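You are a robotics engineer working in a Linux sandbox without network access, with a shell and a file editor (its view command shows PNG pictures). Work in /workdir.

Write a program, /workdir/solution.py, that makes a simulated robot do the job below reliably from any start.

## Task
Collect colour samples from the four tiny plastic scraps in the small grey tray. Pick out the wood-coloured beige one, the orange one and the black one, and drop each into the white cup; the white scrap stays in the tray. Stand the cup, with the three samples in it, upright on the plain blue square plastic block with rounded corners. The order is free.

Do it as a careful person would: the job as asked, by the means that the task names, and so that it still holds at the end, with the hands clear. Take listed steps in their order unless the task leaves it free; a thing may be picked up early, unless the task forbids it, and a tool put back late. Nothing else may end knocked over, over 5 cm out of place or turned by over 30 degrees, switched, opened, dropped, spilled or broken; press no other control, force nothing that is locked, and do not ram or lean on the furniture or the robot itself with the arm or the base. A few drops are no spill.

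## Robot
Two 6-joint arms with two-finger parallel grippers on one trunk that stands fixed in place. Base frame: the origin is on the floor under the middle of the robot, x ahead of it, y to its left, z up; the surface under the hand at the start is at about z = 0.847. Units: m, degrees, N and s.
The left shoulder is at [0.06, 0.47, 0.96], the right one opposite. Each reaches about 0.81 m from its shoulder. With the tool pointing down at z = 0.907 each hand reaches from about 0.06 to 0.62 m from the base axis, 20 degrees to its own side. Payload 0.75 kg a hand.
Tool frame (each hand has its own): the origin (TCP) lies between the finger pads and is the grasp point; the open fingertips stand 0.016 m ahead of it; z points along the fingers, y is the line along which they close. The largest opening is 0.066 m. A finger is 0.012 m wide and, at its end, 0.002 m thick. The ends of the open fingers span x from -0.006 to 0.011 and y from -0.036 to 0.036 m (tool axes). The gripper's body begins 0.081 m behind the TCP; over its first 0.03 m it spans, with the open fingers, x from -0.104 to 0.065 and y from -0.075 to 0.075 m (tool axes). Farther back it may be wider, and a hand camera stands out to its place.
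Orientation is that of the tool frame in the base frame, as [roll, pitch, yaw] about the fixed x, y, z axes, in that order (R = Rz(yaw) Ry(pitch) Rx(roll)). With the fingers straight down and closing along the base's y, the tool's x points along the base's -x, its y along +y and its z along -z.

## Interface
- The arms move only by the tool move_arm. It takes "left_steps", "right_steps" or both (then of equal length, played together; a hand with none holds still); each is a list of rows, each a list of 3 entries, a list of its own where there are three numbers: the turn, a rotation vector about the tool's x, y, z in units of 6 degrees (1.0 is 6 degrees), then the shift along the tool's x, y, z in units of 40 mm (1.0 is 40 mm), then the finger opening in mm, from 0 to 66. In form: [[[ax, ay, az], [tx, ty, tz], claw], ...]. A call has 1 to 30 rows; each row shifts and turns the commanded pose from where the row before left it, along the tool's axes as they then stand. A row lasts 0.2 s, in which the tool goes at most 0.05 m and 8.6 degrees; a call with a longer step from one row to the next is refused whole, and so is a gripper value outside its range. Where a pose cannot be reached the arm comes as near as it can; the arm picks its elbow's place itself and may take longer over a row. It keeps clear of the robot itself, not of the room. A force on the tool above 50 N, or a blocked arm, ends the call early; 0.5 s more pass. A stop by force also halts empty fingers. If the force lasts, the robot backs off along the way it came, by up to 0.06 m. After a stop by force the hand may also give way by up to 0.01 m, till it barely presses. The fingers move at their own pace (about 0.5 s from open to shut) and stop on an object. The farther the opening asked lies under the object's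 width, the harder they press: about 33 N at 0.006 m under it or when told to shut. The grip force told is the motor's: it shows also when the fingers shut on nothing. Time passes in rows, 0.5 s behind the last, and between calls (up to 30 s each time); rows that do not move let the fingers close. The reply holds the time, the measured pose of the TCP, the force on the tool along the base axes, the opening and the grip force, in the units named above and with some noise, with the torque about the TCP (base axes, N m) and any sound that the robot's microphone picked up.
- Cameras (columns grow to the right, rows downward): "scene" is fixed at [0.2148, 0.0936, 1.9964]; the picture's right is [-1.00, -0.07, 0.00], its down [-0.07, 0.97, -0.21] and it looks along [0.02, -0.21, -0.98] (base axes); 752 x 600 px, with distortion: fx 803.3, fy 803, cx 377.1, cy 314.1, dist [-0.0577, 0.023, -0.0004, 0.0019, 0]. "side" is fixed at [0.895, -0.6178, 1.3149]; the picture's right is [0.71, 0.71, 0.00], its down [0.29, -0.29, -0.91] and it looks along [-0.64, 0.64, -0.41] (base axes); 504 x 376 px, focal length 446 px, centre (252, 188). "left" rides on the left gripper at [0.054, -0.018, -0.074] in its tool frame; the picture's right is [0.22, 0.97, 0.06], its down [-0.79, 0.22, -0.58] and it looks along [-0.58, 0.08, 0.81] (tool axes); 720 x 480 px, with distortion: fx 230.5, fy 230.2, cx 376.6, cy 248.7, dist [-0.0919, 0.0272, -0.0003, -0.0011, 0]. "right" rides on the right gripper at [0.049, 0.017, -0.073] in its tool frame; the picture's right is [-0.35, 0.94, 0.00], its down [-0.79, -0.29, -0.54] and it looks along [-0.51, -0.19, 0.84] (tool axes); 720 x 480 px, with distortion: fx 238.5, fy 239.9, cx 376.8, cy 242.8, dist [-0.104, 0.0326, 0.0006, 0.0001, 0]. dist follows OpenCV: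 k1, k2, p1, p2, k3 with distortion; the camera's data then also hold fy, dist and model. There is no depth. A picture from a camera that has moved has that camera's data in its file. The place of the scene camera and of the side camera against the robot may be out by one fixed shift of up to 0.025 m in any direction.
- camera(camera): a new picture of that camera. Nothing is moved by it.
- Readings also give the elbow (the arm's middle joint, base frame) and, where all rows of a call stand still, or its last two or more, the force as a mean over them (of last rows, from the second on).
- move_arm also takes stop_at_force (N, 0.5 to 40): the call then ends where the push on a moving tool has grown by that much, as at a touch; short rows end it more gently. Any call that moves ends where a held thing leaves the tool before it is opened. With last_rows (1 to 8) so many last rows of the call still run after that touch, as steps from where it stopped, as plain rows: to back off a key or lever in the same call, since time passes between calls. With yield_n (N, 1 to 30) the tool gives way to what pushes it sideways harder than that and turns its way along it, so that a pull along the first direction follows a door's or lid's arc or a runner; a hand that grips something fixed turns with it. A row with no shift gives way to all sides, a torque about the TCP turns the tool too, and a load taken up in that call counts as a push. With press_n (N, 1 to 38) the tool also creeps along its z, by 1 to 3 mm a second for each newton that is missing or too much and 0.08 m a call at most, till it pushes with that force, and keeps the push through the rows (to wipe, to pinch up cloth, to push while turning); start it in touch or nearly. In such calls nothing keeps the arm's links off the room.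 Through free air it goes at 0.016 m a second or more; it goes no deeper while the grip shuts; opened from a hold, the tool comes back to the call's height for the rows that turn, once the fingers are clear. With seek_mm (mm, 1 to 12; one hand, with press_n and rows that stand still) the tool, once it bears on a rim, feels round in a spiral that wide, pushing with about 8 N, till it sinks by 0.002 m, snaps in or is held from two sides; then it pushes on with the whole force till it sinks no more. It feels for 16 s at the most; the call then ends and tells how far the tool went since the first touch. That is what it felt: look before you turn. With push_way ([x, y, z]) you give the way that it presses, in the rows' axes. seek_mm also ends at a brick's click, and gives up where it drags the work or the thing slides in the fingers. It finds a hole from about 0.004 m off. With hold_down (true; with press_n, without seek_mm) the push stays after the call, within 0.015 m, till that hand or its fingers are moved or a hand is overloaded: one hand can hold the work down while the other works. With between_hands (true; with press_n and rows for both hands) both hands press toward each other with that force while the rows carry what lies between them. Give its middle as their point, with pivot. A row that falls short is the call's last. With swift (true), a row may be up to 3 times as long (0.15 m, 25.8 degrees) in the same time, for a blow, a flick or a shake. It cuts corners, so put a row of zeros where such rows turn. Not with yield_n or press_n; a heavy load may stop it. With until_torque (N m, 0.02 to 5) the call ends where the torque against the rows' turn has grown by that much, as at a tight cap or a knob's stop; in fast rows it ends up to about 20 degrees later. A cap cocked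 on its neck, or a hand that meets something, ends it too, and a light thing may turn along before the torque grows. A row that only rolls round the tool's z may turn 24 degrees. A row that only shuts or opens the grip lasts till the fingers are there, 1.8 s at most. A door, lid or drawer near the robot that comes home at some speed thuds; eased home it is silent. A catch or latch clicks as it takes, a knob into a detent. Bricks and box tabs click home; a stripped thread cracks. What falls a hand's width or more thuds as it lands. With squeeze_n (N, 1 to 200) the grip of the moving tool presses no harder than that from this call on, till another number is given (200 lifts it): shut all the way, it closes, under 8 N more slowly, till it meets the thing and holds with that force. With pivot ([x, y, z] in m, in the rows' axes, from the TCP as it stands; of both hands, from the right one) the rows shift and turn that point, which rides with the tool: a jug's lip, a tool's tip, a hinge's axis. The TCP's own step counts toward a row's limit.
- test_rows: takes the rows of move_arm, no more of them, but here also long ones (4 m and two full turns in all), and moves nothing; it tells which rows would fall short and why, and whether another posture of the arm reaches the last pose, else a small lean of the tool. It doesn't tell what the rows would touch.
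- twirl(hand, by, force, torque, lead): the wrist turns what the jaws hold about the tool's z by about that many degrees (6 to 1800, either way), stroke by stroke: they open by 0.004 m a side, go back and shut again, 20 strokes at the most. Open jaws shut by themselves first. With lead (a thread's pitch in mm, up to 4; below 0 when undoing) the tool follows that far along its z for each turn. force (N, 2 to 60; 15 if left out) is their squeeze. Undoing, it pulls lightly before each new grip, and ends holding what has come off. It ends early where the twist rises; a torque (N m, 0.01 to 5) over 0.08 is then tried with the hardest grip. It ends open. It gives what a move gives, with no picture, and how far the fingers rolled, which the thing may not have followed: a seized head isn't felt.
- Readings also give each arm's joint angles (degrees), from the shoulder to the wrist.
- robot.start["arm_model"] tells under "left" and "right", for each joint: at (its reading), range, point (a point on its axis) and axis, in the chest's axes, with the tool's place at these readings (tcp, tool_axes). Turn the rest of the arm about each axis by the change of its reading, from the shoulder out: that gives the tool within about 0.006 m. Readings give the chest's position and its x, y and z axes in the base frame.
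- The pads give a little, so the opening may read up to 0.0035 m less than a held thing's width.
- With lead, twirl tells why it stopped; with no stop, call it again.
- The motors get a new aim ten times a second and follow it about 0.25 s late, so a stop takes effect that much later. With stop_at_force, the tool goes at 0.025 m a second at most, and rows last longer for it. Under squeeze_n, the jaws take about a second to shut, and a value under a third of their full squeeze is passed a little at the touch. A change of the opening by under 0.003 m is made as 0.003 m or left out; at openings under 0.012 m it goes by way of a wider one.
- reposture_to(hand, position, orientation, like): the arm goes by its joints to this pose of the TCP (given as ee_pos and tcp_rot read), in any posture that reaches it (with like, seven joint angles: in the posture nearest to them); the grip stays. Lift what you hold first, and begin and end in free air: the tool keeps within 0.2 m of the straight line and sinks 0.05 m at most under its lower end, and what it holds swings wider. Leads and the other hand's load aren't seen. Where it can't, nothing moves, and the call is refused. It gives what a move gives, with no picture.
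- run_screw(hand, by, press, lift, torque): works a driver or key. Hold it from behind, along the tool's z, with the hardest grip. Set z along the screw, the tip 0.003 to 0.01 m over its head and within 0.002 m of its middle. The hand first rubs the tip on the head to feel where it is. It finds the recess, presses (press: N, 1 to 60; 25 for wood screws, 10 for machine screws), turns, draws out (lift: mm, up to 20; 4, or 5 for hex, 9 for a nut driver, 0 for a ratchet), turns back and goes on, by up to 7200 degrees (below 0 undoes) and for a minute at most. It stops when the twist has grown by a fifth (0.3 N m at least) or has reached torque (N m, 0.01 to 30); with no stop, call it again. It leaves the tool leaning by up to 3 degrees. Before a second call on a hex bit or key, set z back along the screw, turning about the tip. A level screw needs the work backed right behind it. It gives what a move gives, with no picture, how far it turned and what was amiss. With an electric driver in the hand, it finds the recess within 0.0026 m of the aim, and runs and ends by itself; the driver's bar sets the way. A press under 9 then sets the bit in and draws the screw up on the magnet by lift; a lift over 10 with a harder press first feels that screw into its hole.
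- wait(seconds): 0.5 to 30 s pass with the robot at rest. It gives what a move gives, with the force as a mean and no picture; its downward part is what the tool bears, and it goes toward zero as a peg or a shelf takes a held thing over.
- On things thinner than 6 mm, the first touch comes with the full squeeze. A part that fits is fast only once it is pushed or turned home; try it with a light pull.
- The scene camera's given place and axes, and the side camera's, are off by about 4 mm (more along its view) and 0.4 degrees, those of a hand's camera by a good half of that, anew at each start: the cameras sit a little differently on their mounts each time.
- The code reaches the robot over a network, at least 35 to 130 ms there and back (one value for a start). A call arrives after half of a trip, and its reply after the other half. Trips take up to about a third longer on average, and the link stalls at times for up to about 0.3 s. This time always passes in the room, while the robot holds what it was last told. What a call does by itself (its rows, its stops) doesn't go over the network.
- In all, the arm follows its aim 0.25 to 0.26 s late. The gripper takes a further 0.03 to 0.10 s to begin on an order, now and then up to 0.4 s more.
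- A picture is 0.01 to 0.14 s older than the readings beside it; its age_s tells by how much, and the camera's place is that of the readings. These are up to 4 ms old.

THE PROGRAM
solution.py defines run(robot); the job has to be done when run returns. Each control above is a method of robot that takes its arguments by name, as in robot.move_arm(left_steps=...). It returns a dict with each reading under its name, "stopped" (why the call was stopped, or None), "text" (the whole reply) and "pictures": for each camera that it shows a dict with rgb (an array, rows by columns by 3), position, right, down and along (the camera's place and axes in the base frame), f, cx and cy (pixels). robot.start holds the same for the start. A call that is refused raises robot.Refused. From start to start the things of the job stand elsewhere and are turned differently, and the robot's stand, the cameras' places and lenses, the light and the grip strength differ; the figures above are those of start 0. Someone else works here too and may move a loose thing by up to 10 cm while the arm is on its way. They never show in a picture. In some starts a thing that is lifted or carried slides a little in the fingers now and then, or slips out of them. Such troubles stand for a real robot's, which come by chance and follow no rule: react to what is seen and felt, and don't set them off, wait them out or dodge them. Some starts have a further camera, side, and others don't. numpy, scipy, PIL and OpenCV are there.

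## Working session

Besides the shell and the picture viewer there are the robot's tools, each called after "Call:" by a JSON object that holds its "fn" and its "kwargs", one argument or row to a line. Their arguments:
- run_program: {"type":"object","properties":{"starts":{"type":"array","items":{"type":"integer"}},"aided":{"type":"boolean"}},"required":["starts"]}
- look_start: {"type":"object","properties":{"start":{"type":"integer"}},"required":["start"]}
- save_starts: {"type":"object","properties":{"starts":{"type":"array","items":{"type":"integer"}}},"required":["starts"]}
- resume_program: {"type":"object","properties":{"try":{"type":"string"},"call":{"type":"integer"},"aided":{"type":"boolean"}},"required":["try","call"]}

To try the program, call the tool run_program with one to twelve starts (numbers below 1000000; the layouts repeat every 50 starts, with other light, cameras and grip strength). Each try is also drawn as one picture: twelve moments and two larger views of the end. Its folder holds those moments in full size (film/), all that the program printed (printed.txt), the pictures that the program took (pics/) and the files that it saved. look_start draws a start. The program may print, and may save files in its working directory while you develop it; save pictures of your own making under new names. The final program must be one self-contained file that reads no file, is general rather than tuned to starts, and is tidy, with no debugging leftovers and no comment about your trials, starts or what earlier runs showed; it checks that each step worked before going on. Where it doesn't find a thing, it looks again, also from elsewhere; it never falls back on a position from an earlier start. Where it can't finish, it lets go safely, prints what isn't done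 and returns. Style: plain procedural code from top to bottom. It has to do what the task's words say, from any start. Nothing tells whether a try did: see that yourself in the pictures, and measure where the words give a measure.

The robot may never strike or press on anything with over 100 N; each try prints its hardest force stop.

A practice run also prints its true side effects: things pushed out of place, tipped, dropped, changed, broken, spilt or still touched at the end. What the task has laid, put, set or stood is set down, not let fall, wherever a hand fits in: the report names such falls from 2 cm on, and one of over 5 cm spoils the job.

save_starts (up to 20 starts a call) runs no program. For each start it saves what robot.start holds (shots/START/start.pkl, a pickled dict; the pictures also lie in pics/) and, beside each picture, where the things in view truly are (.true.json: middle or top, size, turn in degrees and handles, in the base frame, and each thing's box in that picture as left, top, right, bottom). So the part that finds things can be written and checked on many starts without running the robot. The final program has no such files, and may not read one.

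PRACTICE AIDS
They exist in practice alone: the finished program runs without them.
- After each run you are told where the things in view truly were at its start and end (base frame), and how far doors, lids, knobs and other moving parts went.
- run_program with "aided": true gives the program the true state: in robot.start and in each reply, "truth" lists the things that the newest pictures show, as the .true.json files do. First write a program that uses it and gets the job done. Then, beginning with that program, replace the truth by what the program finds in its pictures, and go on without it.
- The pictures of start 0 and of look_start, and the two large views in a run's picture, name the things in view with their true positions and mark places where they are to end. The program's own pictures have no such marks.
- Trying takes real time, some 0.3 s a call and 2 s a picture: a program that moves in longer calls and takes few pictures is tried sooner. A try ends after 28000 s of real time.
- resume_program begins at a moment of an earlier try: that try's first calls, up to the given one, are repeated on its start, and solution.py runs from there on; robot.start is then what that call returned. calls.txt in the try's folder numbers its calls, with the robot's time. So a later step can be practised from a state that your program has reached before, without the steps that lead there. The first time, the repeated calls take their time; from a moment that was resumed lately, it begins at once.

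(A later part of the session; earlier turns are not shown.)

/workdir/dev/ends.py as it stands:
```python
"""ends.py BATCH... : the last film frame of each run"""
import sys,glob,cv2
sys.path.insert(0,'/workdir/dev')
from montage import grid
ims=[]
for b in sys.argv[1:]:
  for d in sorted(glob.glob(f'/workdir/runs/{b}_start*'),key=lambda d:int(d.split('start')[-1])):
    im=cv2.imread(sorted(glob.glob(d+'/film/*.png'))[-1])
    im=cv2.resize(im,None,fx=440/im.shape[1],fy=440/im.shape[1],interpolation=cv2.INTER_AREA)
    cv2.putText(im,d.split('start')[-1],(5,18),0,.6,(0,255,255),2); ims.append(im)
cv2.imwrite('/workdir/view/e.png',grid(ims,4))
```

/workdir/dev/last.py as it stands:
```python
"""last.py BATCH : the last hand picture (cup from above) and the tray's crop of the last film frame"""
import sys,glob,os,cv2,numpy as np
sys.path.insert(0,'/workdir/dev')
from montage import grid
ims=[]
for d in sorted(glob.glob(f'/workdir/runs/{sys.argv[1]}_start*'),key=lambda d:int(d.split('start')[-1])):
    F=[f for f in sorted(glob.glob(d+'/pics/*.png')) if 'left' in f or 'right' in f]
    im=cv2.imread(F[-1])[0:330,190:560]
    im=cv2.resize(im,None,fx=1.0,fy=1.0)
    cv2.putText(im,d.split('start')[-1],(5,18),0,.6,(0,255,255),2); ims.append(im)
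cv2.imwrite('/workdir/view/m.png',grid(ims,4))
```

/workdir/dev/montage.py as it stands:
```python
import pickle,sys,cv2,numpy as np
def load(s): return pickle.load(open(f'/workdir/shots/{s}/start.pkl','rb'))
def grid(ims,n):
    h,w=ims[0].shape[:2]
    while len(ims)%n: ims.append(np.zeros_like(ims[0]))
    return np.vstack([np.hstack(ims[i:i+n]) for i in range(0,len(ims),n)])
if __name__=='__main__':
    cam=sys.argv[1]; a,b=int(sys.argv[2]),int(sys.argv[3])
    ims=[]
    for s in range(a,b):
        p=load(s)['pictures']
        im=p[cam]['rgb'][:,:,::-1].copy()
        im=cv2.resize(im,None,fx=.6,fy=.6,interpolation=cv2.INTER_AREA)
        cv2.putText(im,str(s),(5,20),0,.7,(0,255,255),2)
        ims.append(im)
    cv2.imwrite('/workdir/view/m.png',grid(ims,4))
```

View /workdir/view/m.png

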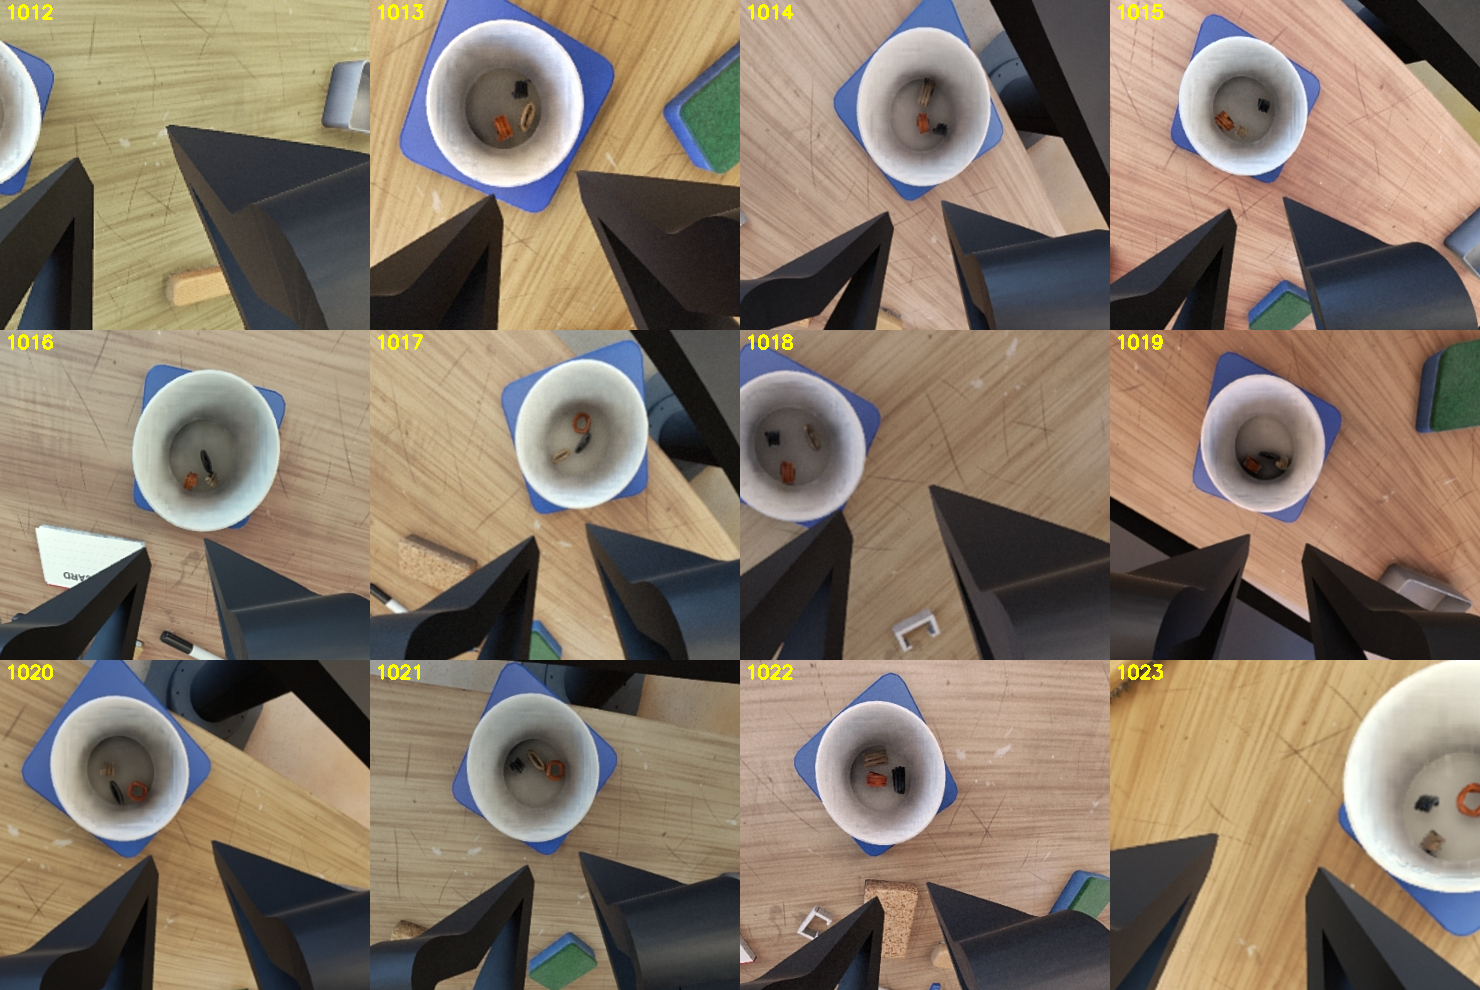

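View /workdir/view/e.png

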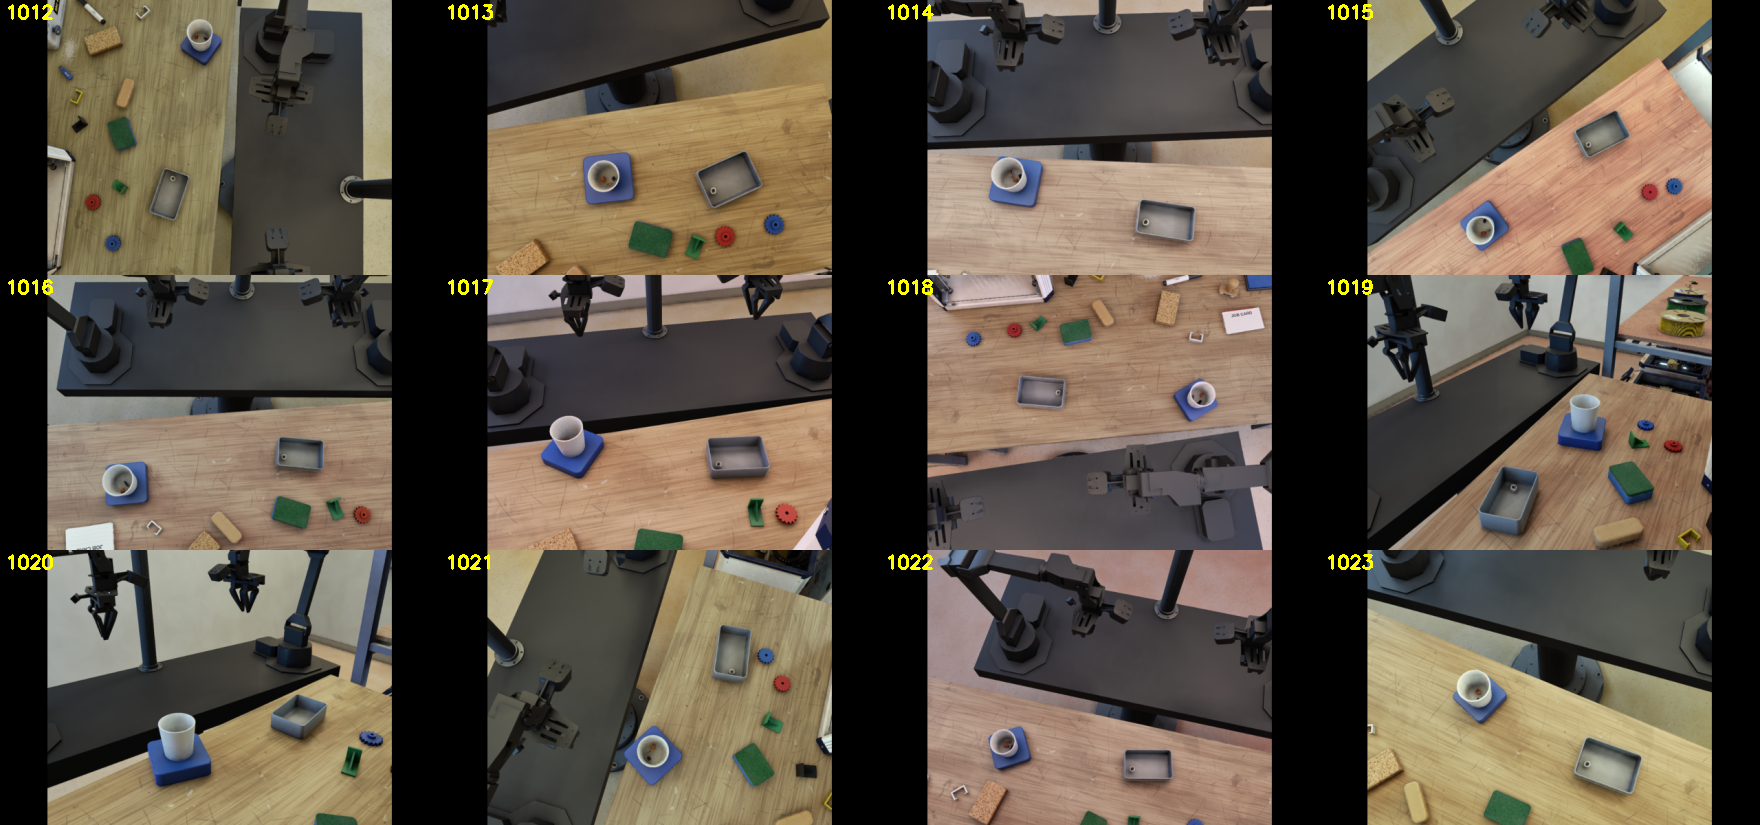

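Call:
{"fn": "run_program", "kwargs": {
  "starts": [1024,1025,1026,1027,1028,1029,1030,1031,1032,1033,1034,1035]
}}

```text
start 1024: the program ran to its end; ended at 165 s after 121 calls; force stops 0; side effects: none; picture: runs/045_start1024/film.png
truly, at the start (base frame, m): purge scrap middle [0.379, 0.12, 0.867], turned 89.0 degrees; desiccant cup middle [0.501, 0.05, 0.895], turned -18.0 degrees; purge scrap middle [0.412, 0.162, 0.867], turned 121.0 degrees; purge scrap middle [0.42, 0.109, 0.867], turned 1.0 degrees; weighing riser top [0.435, -0.179, 0.888], turned -22.0 degrees; scrap tray middle [0.4, 0.115, 0.88], turned -100.0 degrees; purge scrap middle [0.402, 0.065, 0.867], turned -100.0 degrees; weighing riser middle [0.435, -0.179, 0.872], turned -18.0 degrees; printed bracket middle [0.543, 0.164, 0.876], turned -55.0 degrees; nail brush middle [0.594, -0.11, 0.873], turned -131.0 degrees; printed gear middle [0.611, 0.264, 0.864], turned 111.0 degrees; printed clip middle [0.514, -0.342, 0.864], turned 57.0 degrees; sponge middle [0.616, 0.062, 0.872]
truly, at the end (base frame, m): purge scrap middle [0.426, -0.18, 0.9], turned 48.0 degrees; desiccant cup middle [0.44, -0.19, 0.927], turned -34.0 degrees; purge scrap middle [0.454, -0.196, 0.899], turned 30.0 degrees; purge scrap middle [0.45, -0.175, 0.899], turned -12.0 degrees; weighing riser top [0.435, -0.179, 0.888], turned -22.0 degrees; scrap tray middle [0.4, 0.115, 0.88], turned -100.0 degrees; purge scrap middle [0.402, 0.065, 0.867], turned -100.0 degrees; weighing riser middle [0.435, -0.179, 0.872], turned -18.0 degrees
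truly, parts that move: printer nine bed slides from -220 (shut) to 24 (open) mm: -120 at the start, -120 to -120 on the way, -120 at the end
Done.

start 1025: the program ran to its end; ended at 161 s after 118 calls; force stops 0; side effects: none; picture: runs/045_start1025/film.png
truly, at the start (base frame, m): purge scrap middle [0.334, 0.182, 0.865], turned -61.0 degrees; desiccant cup middle [0.474, -0.027, 0.891], turned -62.0 degrees; purge scrap middle [0.357, 0.157, 0.865], turned 58.0 degrees; purge scrap middle [0.33, 0.133, 0.865], turned -19.0 degrees; weighing riser top [0.427, -0.256, 0.883], turned -45.0 degrees; scrap tray middle [0.342, 0.13, 0.876], turned -86.0 degrees; purge scrap middle [0.355, 0.089, 0.865], turned -86.0 degrees; weighing riser middle [0.427, -0.256, 0.87], turned -41.0 degrees; printed gear middle [0.513, 0.18, 0.863], turned -98.0 degrees; printed bracket middle [0.552, 0.054, 0.876], turned -61.0 degrees; nail brush middle [0.577, -0.271, 0.873], turned -76.0 degrees; sponge middle [0.62, -0.073, 0.872]
truly, at the end (base frame, m): purge scrap middle [0.442, -0.262, 0.895], turned 114.0 degrees; desiccant cup middle [0.429, -0.254, 0.92], turned -69.0 degrees; purge scrap middle [0.423, -0.252, 0.894], turned -149.0 degrees; purge scrap middle [0.429, -0.237, 0.895], turned -91.0 degrees; weighing riser top [0.427, -0.255, 0.883], turned -45.0 degrees; scrap tray middle [0.332, 0.138, 0.876], turned -85.0 degrees; purge scrap middle [0.347, 0.096, 0.865], turned -86.0 degrees; weighing riser middle [0.427, -0.255, 0.87], turned -41.0 degrees
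Done.

start 1026: the program ran to its end; ended at 184 s after 123 calls; force stops 0; side effects: none; picture: runs/045_start1026/film.png
truly, at the start (base frame, m): purge scrap middle [0.502, 0.149, 0.854], turned -87.0 degrees; desiccant cup middle [0.496, -0.064, 0.882], turned -156.0 degrees; purge scrap middle [0.464, 0.161, 0.854], turned 9.0 degrees; purge scrap middle [0.481, 0.122, 0.854], turned 18.0 degrees; weighing riser top [0.354, -0.176, 0.871], turned 64.0 degrees; weighing riser middle [0.354, -0.176, 0.858], turned 68.0 degrees; scrap tray middle [0.48, 0.135, 0.867], turned -82.0 degrees; purge scrap middle [0.497, 0.094, 0.854], turned -82.0 degrees; printed bracket middle [0.607, 0.093, 0.865], turned -74.0 degrees
truly, at the end (base frame, m): purge scrap middle [0.341, -0.168, 0.882], turned 178.0 degrees; desiccant cup middle [0.355, -0.175, 0.91], turned -156.0 degrees; purge scrap middle [0.351, -0.184, 0.884], turned 35.0 degrees; purge scrap middle [0.361, -0.157, 0.884], turned 161.0 degrees; weighing riser top [0.354, -0.176, 0.871], turned 64.0 degrees; weighing riser middle [0.354, -0.176, 0.858], turned 68.0 degrees
truly, parts that move: printer nine lamp key slides from 0 (shut) to 2 (open) mm: -0 at the start, -0 to -0 on the way, -0 at the end; printer nine screen turns from -12 (shut) to 25 (open) degrees: -0 at the start, -0 to -0 on the way, -0 at the end
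Done.

start 1027: the program ran to its end; ended at 228 s after 169 calls; force stops 0; side effects: none; picture: runs/045_start1027/film.png
truly, at the start (base frame, m): purge scrap middle [0.397, 0.267, 0.865], turned -149.0 degrees; desiccant cup middle [0.415, 0.127, 0.896], turned -116.0 degrees; purge scrap middle [0.335, 0.307, 0.865], turned -74.0 degrees; purge scrap middle [0.342, 0.218, 0.865], turned -100.0 degrees; weighing riser top [0.323, -0.004, 0.885], turned 110.0 degrees; scrap tray middle [0.366, 0.257, 0.878], turned -80.0 degrees; purge scrap middle [0.384, 0.211, 0.865], turned -80.0 degrees; printed clip middle [0.541, -0.44, 0.863], turned 98.0 degrees; sanding block middle [0.548, -0.342, 0.87], turned -1.0 degrees; job card middle [0.54, -0.606, 0.866], turned -87.0 degrees; pad of job cards middle [0.544, -0.603, 0.86], turned -89.0 degrees; printer nine screen middle [0.67, 0.283, 1.312], turned to -0.0 degrees (shut -12.0, open 25.0); printed gear middle [0.551, 0.205, 0.863], turned 87.0 degrees; printed gear middle [0.576, 0.292, 0.863], turned -74.0 degrees
truly, at the end (base frame, m): purge scrap middle [0.31, -0.021, 0.896], turned -118.0 degrees; desiccant cup middle [0.315, -0.007, 0.926], turned -129.0 degrees; purge scrap middle [0.295, -0.011, 0.897], turned -58.0 degrees; purge scrap middle [0.321, 0.001, 0.897], turned 68.0 degrees; weighing riser top [0.323, -0.004, 0.885], turned 110.0 degrees; scrap tray middle [0.359, 0.253, 0.878], turned -79.0 degrees; purge scrap middle [0.374, 0.215, 0.865], turned -79.0 degrees; weighing riser middle [0.323, -0.004, 0.87], turned 114.0 degrees
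truly, parts that move: printer nine screen turns from -12 (shut) to 25 (open) degrees: -0 at the start, -0 to -0 on the way, -0 at the end
Setback: the beige scrap is not in the fingers
Setback: the black scrap is not in the fingers
Done.

start 1028: the program ran to its end; ended at 171 s after 119 calls; force stops 0; side effects: none; picture: runs/045_start1028/film.png
truly, at the start (base frame, m): purge scrap middle [0.451, 0.083, 0.851], turned 73.0 degrees; desiccant cup middle [0.405, -0.05, 0.88], turned 17.0 degrees; purge scrap middle [0.468, 0.108, 0.851], turned -157.0 degrees; purge scrap middle [0.421, 0.142, 0.851], turned 115.0 degrees; weighing riser top [0.42, -0.197, 0.873], turned -50.0 degrees; weighing riser middle [0.42, -0.197, 0.857], turned -46.0 degrees; purge scrap middle [0.46, 0.056, 0.851], turned -91.0 degrees; scrap tray middle [0.451, 0.099, 0.863], turned -91.0 degrees; printed bracket middle [0.57, -0.197, 0.86], turned 29.0 degrees; printed gear middle [0.586, 0.014, 0.849], turned 72.0 degrees
truly, at the end (base frame, m): purge scrap middle [0.425, -0.18, 0.884], turned 113.0 degrees; desiccant cup middle [0.419, -0.197, 0.912], turned 0.0 degrees; purge scrap middle [0.41, -0.177, 0.884], turned -156.0 degrees; weighing riser top [0.419, -0.197, 0.873], turned -50.0 degrees; weighing riser middle [0.419, -0.197, 0.857], turned -46.0 degrees; scrap tray middle [0.452, 0.11, 0.863], turned -92.0 degrees
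truly, parts that move: printer nine screen turns from -12 (shut) to 25 (open) degrees: -0 at the start, -0 to -0 on the way, -0 at the end
Done.

start 1029: the program ran to its end; ended at 156 s after 118 calls; force stops 0; side effects: none; picture: runs/045_start1029/film.png
truly, at the start (base frame, m): purge scrap middle [0.431, -0.101, 0.849], turned -85.0 degrees; desiccant cup middle [0.406, 0.037, 0.876], turned 24.0 degrees; purge scrap middle [0.481, -0.115, 0.849], turned -35.0 degrees; purge scrap middle [0.422, -0.151, 0.849], turned 26.0 degrees; weighing riser top [0.367, 0.279, 0.868], turned -174.0 degrees; scrap tray middle [0.469, -0.119, 0.861], turned 2.0 degrees; weighing riser middle [0.367, 0.279, 0.854], turned -170.0 degrees; purge scrap middle [0.514, -0.107, 0.849], turned 2.0 degrees; printed bracket middle [0.537, 0.072, 0.859], turned -25.0 degrees; printed gear middle [0.54, 0.24, 0.848], turned -45.0 degrees; sponge middle [0.611, -0.06, 0.856]; printed gear middle [0.587, 0.123, 0.848], turned -9.0 degrees; nail brush middle [0.613, -0.259, 0.857], turned -165.0 degrees
truly, at the end (base frame, m): purge scrap middle [0.35, 0.27, 0.878], turned -46.0 degrees; desiccant cup middle [0.365, 0.278, 0.904], turned 43.0 degrees; purge scrap middle [0.376, 0.263, 0.879], turned -144.0 degrees; purge scrap middle [0.376, 0.283, 0.879], turned -173.0 degrees; weighing riser top [0.367, 0.279, 0.868], turned -174.0 degrees; weighing riser middle [0.367, 0.279, 0.854], turned -170.0 degrees
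truly, parts that move: printer nine screen turns from -12 (shut) to 25 (open) degrees: -0 at the start, -0 to -0 on the way, -0 at the end
Done.

start 1030: the program ran to its end; ended at 164 s after 112 calls; force stops 0; side effects: none; picture: runs/045_start1030/film.png
truly, at the start (base frame, m): purge scrap middle [0.329, 0.008, 0.864], turned 42.0 degrees; desiccant cup middle [0.47, -0.077, 0.891], turned -102.0 degrees; purge scrap middle [0.376, 0.026, 0.864], turned -53.0 degrees; purge scrap middle [0.326, 0.051, 0.864], turned -140.0 degrees; weighing riser top [0.317, -0.39, 0.884], turned -119.0 degrees; scrap tray middle [0.351, 0.015, 0.876], turned -97.0 degrees; purge scrap middle [0.356, -0.028, 0.864], turned -97.0 degrees; weighing riser middle [0.317, -0.39, 0.869], turned -115.0 degrees; printed bracket middle [0.564, 0.042, 0.874], turned -8.0 degrees; sanding block middle [0.513, -0.374, 0.869], turned -15.0 degrees; nail brush middle [0.603, -0.228, 0.871], turned 178.0 degrees; sponge middle [0.61, -0.09, 0.87]; printed gear middle [0.498, 0.254, 0.862], turned -56.0 degrees; printed gear middle [0.593, 0.232, 0.862], turned -23.0 degrees
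truly, at the end (base frame, m): purge scrap middle [0.318, -0.38, 0.896], turned -55.0 degrees; desiccant cup middle [0.319, -0.387, 0.921], turned -118.0 degrees; purge scrap middle [0.334, -0.378, 0.895], turned 92.0 degrees; purge scrap middle [0.334, -0.396, 0.895], turned -174.0 degrees; weighing riser top [0.317, -0.39, 0.884], turned -119.0 degrees; weighing riser middle [0.317, -0.39, 0.869], turned -115.0 degrees; scrap tray middle [0.353, 0.029, 0.876], turned -97.0 degrees; purge scrap middle [0.358, -0.017, 0.864], turned -97.0 degrees
truly, parts that move: dryer heat dial turns from -50 (shut) to 50 (open) degrees: -50 at the start, -50 to -50 on the way, -50 at the end
Done.

start 1031: the program ran to its end; ended at 169 s after 123 calls; force stops 0; side effects: none; picture: runs/045_start1031/film.png
truly, at the start (base frame, m): purge scrap middle [0.443, 0.171, 0.851], turned -33.0 degrees; desiccant cup middle [0.561, -0.022, 0.88], turned 132.0 degrees; purge scrap middle [0.408, 0.181, 0.851], turned 91.0 degrees; purge scrap middle [0.433, 0.137, 0.851], turned -29.0 degrees; weighing riser top [0.499, -0.264, 0.871], turned 73.0 degrees; scrap tray middle [0.435, 0.139, 0.862], turned -89.0 degrees; purge scrap middle [0.446, 0.097, 0.851], turned -89.0 degrees; weighing riser middle [0.499, -0.264, 0.856], turned 77.0 degrees; printed gear middle [0.574, 0.174, 0.849], turned -74.0 degrees
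truly, at the end (base frame, m): purge scrap middle [0.495, -0.26, 0.883], turned -143.0 degrees; desiccant cup middle [0.503, -0.263, 0.91], turned 125.0 degrees; purge scrap middle [0.516, -0.247, 0.882], turned 174.0 degrees; purge scrap middle [0.505, -0.283, 0.883], turned 0.0 degrees; weighing riser top [0.499, -0.264, 0.871], turned 73.0 degrees; scrap tray middle [0.44, 0.145, 0.862], turned -90.0 degrees
truly, parts that move: printer nine screen turns from -12 (shut) to 25 (open) degrees: -0 at the start, -0 to -0 on the way, -0 at the end; printer nine bed slides from -220 (shut) to 24 (open) mm: -120 at the start, -120 to -120 on the way, -120 at the end; dryer heat dial turns from -50 (shut) to 50 (open) degrees: -50 at the start, -50 to -50 on the way, -50 at the end
Done.

start 1032: the program ran to its end; ended at 149 s after 116 calls; force stops 0; side effects: none; picture: runs/045_start1032/film.png
truly, at the start (base frame, m): purge scrap middle [0.373, 0.213, 0.864], turned 18.0 degrees; desiccant cup middle [0.45, 0.005, 0.892], turned 108.0 degrees; purge scrap middle [0.388, 0.251, 0.864], turned 65.0 degrees; purge scrap middle [0.362, 0.287, 0.864], turned 93.0 degrees; weighing riser top [0.438, -0.186, 0.882], turned -58.0 degrees; scrap tray middle [0.39, 0.241, 0.876], turned -89.0 degrees; purge scrap middle [0.401, 0.195, 0.864], turned -89.0 degrees; printed gear middle [0.556, 0.212, 0.862], turned -106.0 degrees; weighing riser middle [0.438, -0.186, 0.868], turned -54.0 degrees; printed clip middle [0.624, -0.53, 0.862], turned 60.0 degrees; sanding block middle [0.637, -0.403, 0.869], turned -50.0 degrees
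truly, at the end (base frame, m): desiccant cup middle [0.44, -0.186, 0.92], turned 103.0 degrees; purge scrap middle [0.424, -0.181, 0.893], turned 107.0 degrees; weighing riser top [0.438, -0.186, 0.882], turned -58.0 degrees; scrap tray middle [0.384, 0.245, 0.876], turned -89.0 degrees; purge scrap middle [0.397, 0.198, 0.864], turned -89.0 degrees; weighing riser middle [0.438, -0.186, 0.868], turned -54.0 degrees
truly, parts that move: printer nine bed slides from -220 (shut) to 24 (open) mm: -120 at the start, -120 to -120 on the way, -120 at the end
Done.

start 1033: the program ran to its end; ended at 153 s after 119 calls; force stops 0; side effects: none; picture: runs/045_start1033/film.png
truly, at the start (base frame, m): purge scrap middle [0.394, 0.257, 0.864], turned -41.0 degrees; desiccant cup middle [0.422, 0.024, 0.894], turned -73.0 degrees; purge scrap middle [0.385, 0.182, 0.864], turned 55.0 degrees; purge scrap middle [0.412, 0.205, 0.864], turned 71.0 degrees; weighing riser top [0.34, -0.193, 0.883], turned 115.0 degrees; scrap tray middle [0.389, 0.201, 0.877], turned -96.0 degrees; purge scrap middle [0.393, 0.153, 0.864], turned -96.0 degrees; printed clip middle [0.512, -0.44, 0.862], turned 126.0 degrees; printed gear middle [0.544, 0.291, 0.862], turned 140.0 degrees; printed gear middle [0.579, 0.166, 0.862], turned 134.0 degrees; weighing riser middle [0.34, -0.193, 0.869], turned 119.0 degrees; job card middle [0.567, -0.604, 0.864], turned -86.0 degrees; sanding block middle [0.583, -0.364, 0.869], turned -75.0 degrees; pad of job cards middle [0.571, -0.601, 0.859], turned -88.0 degrees; printed bracket middle [0.641, 0.056, 0.875], turned -34.0 degrees
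truly, at the end (base frame, m): purge scrap middle [0.339, -0.189, 0.895], turned 145.0 degrees; desiccant cup middle [0.341, -0.192, 0.923], turned -70.0 degrees; purge scrap middle [0.344, -0.205, 0.894], turned -28.0 degrees; purge scrap middle [0.329, -0.177, 0.894], turned -148.0 degrees; weighing riser top [0.34, -0.193, 0.883], turned 114.0 degrees; weighing riser middle [0.34, -0.193, 0.869], turned 118.0 degrees; scrap tray middle [0.389, 0.208, 0.877], turned -96.0 degrees; purge scrap middle [0.394, 0.157, 0.864], turned -96.0 degrees
Done.

start 1034: the program ran to its end; ended at 167 s after 126 calls; force stops 0; side effects: none; picture: runs/045_start1034/film.png
truly, at the start (base frame, m): purge scrap middle [0.342, 0.364, 0.865], turned 5.0 degrees; desiccant cup middle [0.315, 0.141, 0.891], turned 89.0 degrees; purge scrap middle [0.361, 0.314, 0.865], turned -163.0 degrees; purge scrap middle [0.332, 0.312, 0.865], turned 92.0 degrees; weighing riser top [0.311, -0.136, 0.884], turned 134.0 degrees; scrap tray middle [0.355, 0.318, 0.877], turned -72.0 degrees; purge scrap middle [0.378, 0.282, 0.865], turned -72.0 degrees; printed clip middle [0.568, -0.48, 0.864], turned 96.0 degrees; sanding block middle [0.563, -0.315, 0.87], turned -56.0 degrees; job card middle [0.571, -0.612, 0.866], turned -84.0 degrees; printed gear middle [0.587, 0.212, 0.864], turned -77.0 degrees; pad of job cards middle [0.574, -0.609, 0.86], turned -86.0 degrees; printer nine screen middle [0.655, 0.282, 1.313], turned to -0.0 degrees (shut -12.0, open 25.0); weighing riser middle [0.311, -0.136, 0.87], turned 138.0 degrees; printed gear middle [0.57, 0.137, 0.864], turned 112.0 degrees
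truly, at the end (base frame, m): purge scrap middle [0.304, -0.156, 0.896], turned 77.0 degrees; desiccant cup middle [0.313, -0.142, 0.921], turned 84.0 degrees; purge scrap middle [0.313, -0.129, 0.895], turned 114.0 degrees; purge scrap middle [0.295, -0.14, 0.895], turned 151.0 degrees; weighing riser top [0.311, -0.137, 0.884], turned 134.0 degrees; weighing riser middle [0.311, -0.137, 0.87], turned 138.0 degrees; scrap tray middle [0.351, 0.32, 0.877], turned -72.0 degrees; purge scrap middle [0.374, 0.283, 0.865], turned -72.0 degrees
truly, parts that move: printer nine screen turns from -12 (shut) to 25 (open) degrees: -0 at the start, -0 to -0 on the way, -0 at the end
Done.

start 1035: the program ran to its end; ended at 159 s after 114 calls; force stops 0; side effects: none; picture: runs/045_start1035/film.png
truly, at the start (base frame, m): purge scrap middle [0.393, -0.138, 0.865], turned 115.0 degrees; desiccant cup middle [0.427, 0.056, 0.89], turned 73.0 degrees; purge scrap middle [0.427, -0.142, 0.865], turned 179.0 degrees; purge scrap middle [0.404, -0.191, 0.865], turned -3.0 degrees; weighing riser top [0.377, 0.302, 0.882], turned -92.0 degrees; scrap tray middle [0.421, -0.181, 0.877], turned -80.0 degrees; purge scrap middle [0.438, -0.222, 0.865], turned -80.0 degrees; weighing riser middle [0.377, 0.302, 0.868], turned -88.0 degrees; printed gear middle [0.542, 0.219, 0.863], turned -75.0 degrees; sponge middle [0.604, -0.098, 0.87]; printed bracket middle [0.643, 0.032, 0.874], turned -23.0 degrees
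truly, at the end (base frame, m): purge scrap middle [0.384, 0.295, 0.893], turned 42.0 degrees; desiccant cup middle [0.377, 0.301, 0.919], turned 86.0 degrees; purge scrap middle [0.363, 0.3, 0.893], turned 149.0 degrees; purge scrap middle [0.377, 0.315, 0.893], turned 71.0 degrees; weighing riser top [0.377, 0.302, 0.882], turned -92.0 degrees; weighing riser middle [0.377, 0.302, 0.868], turned -88.0 degrees; scrap tray middle [0.418, -0.178, 0.877], turned -78.0 degrees; purge scrap middle [0.437, -0.219, 0.865], turned -78.0 degrees
truly, parts that move: printer nine screen turns from -12 (shut) to 25 (open) degrees: -0 at the start, -0 to -0 on the way, -0 at the end
Done.
```

```bash
cd /workdir && sed -i 's/\[0:330,190:560\]/[0:300,110:640]/; s/fx=1.0,fy=1.0/fx=0.8,fy=0.8/' dev/last.py && python3 dev/last.py 045 && python3 dev/ends.py 045; cat runs/045_*/printed.txt | sort | uniq -c
```

```text
     12 Done.
      1 Setback: the beige scrap is not in the fingers
      1 Setback: the black scrap is not in the fingers
```

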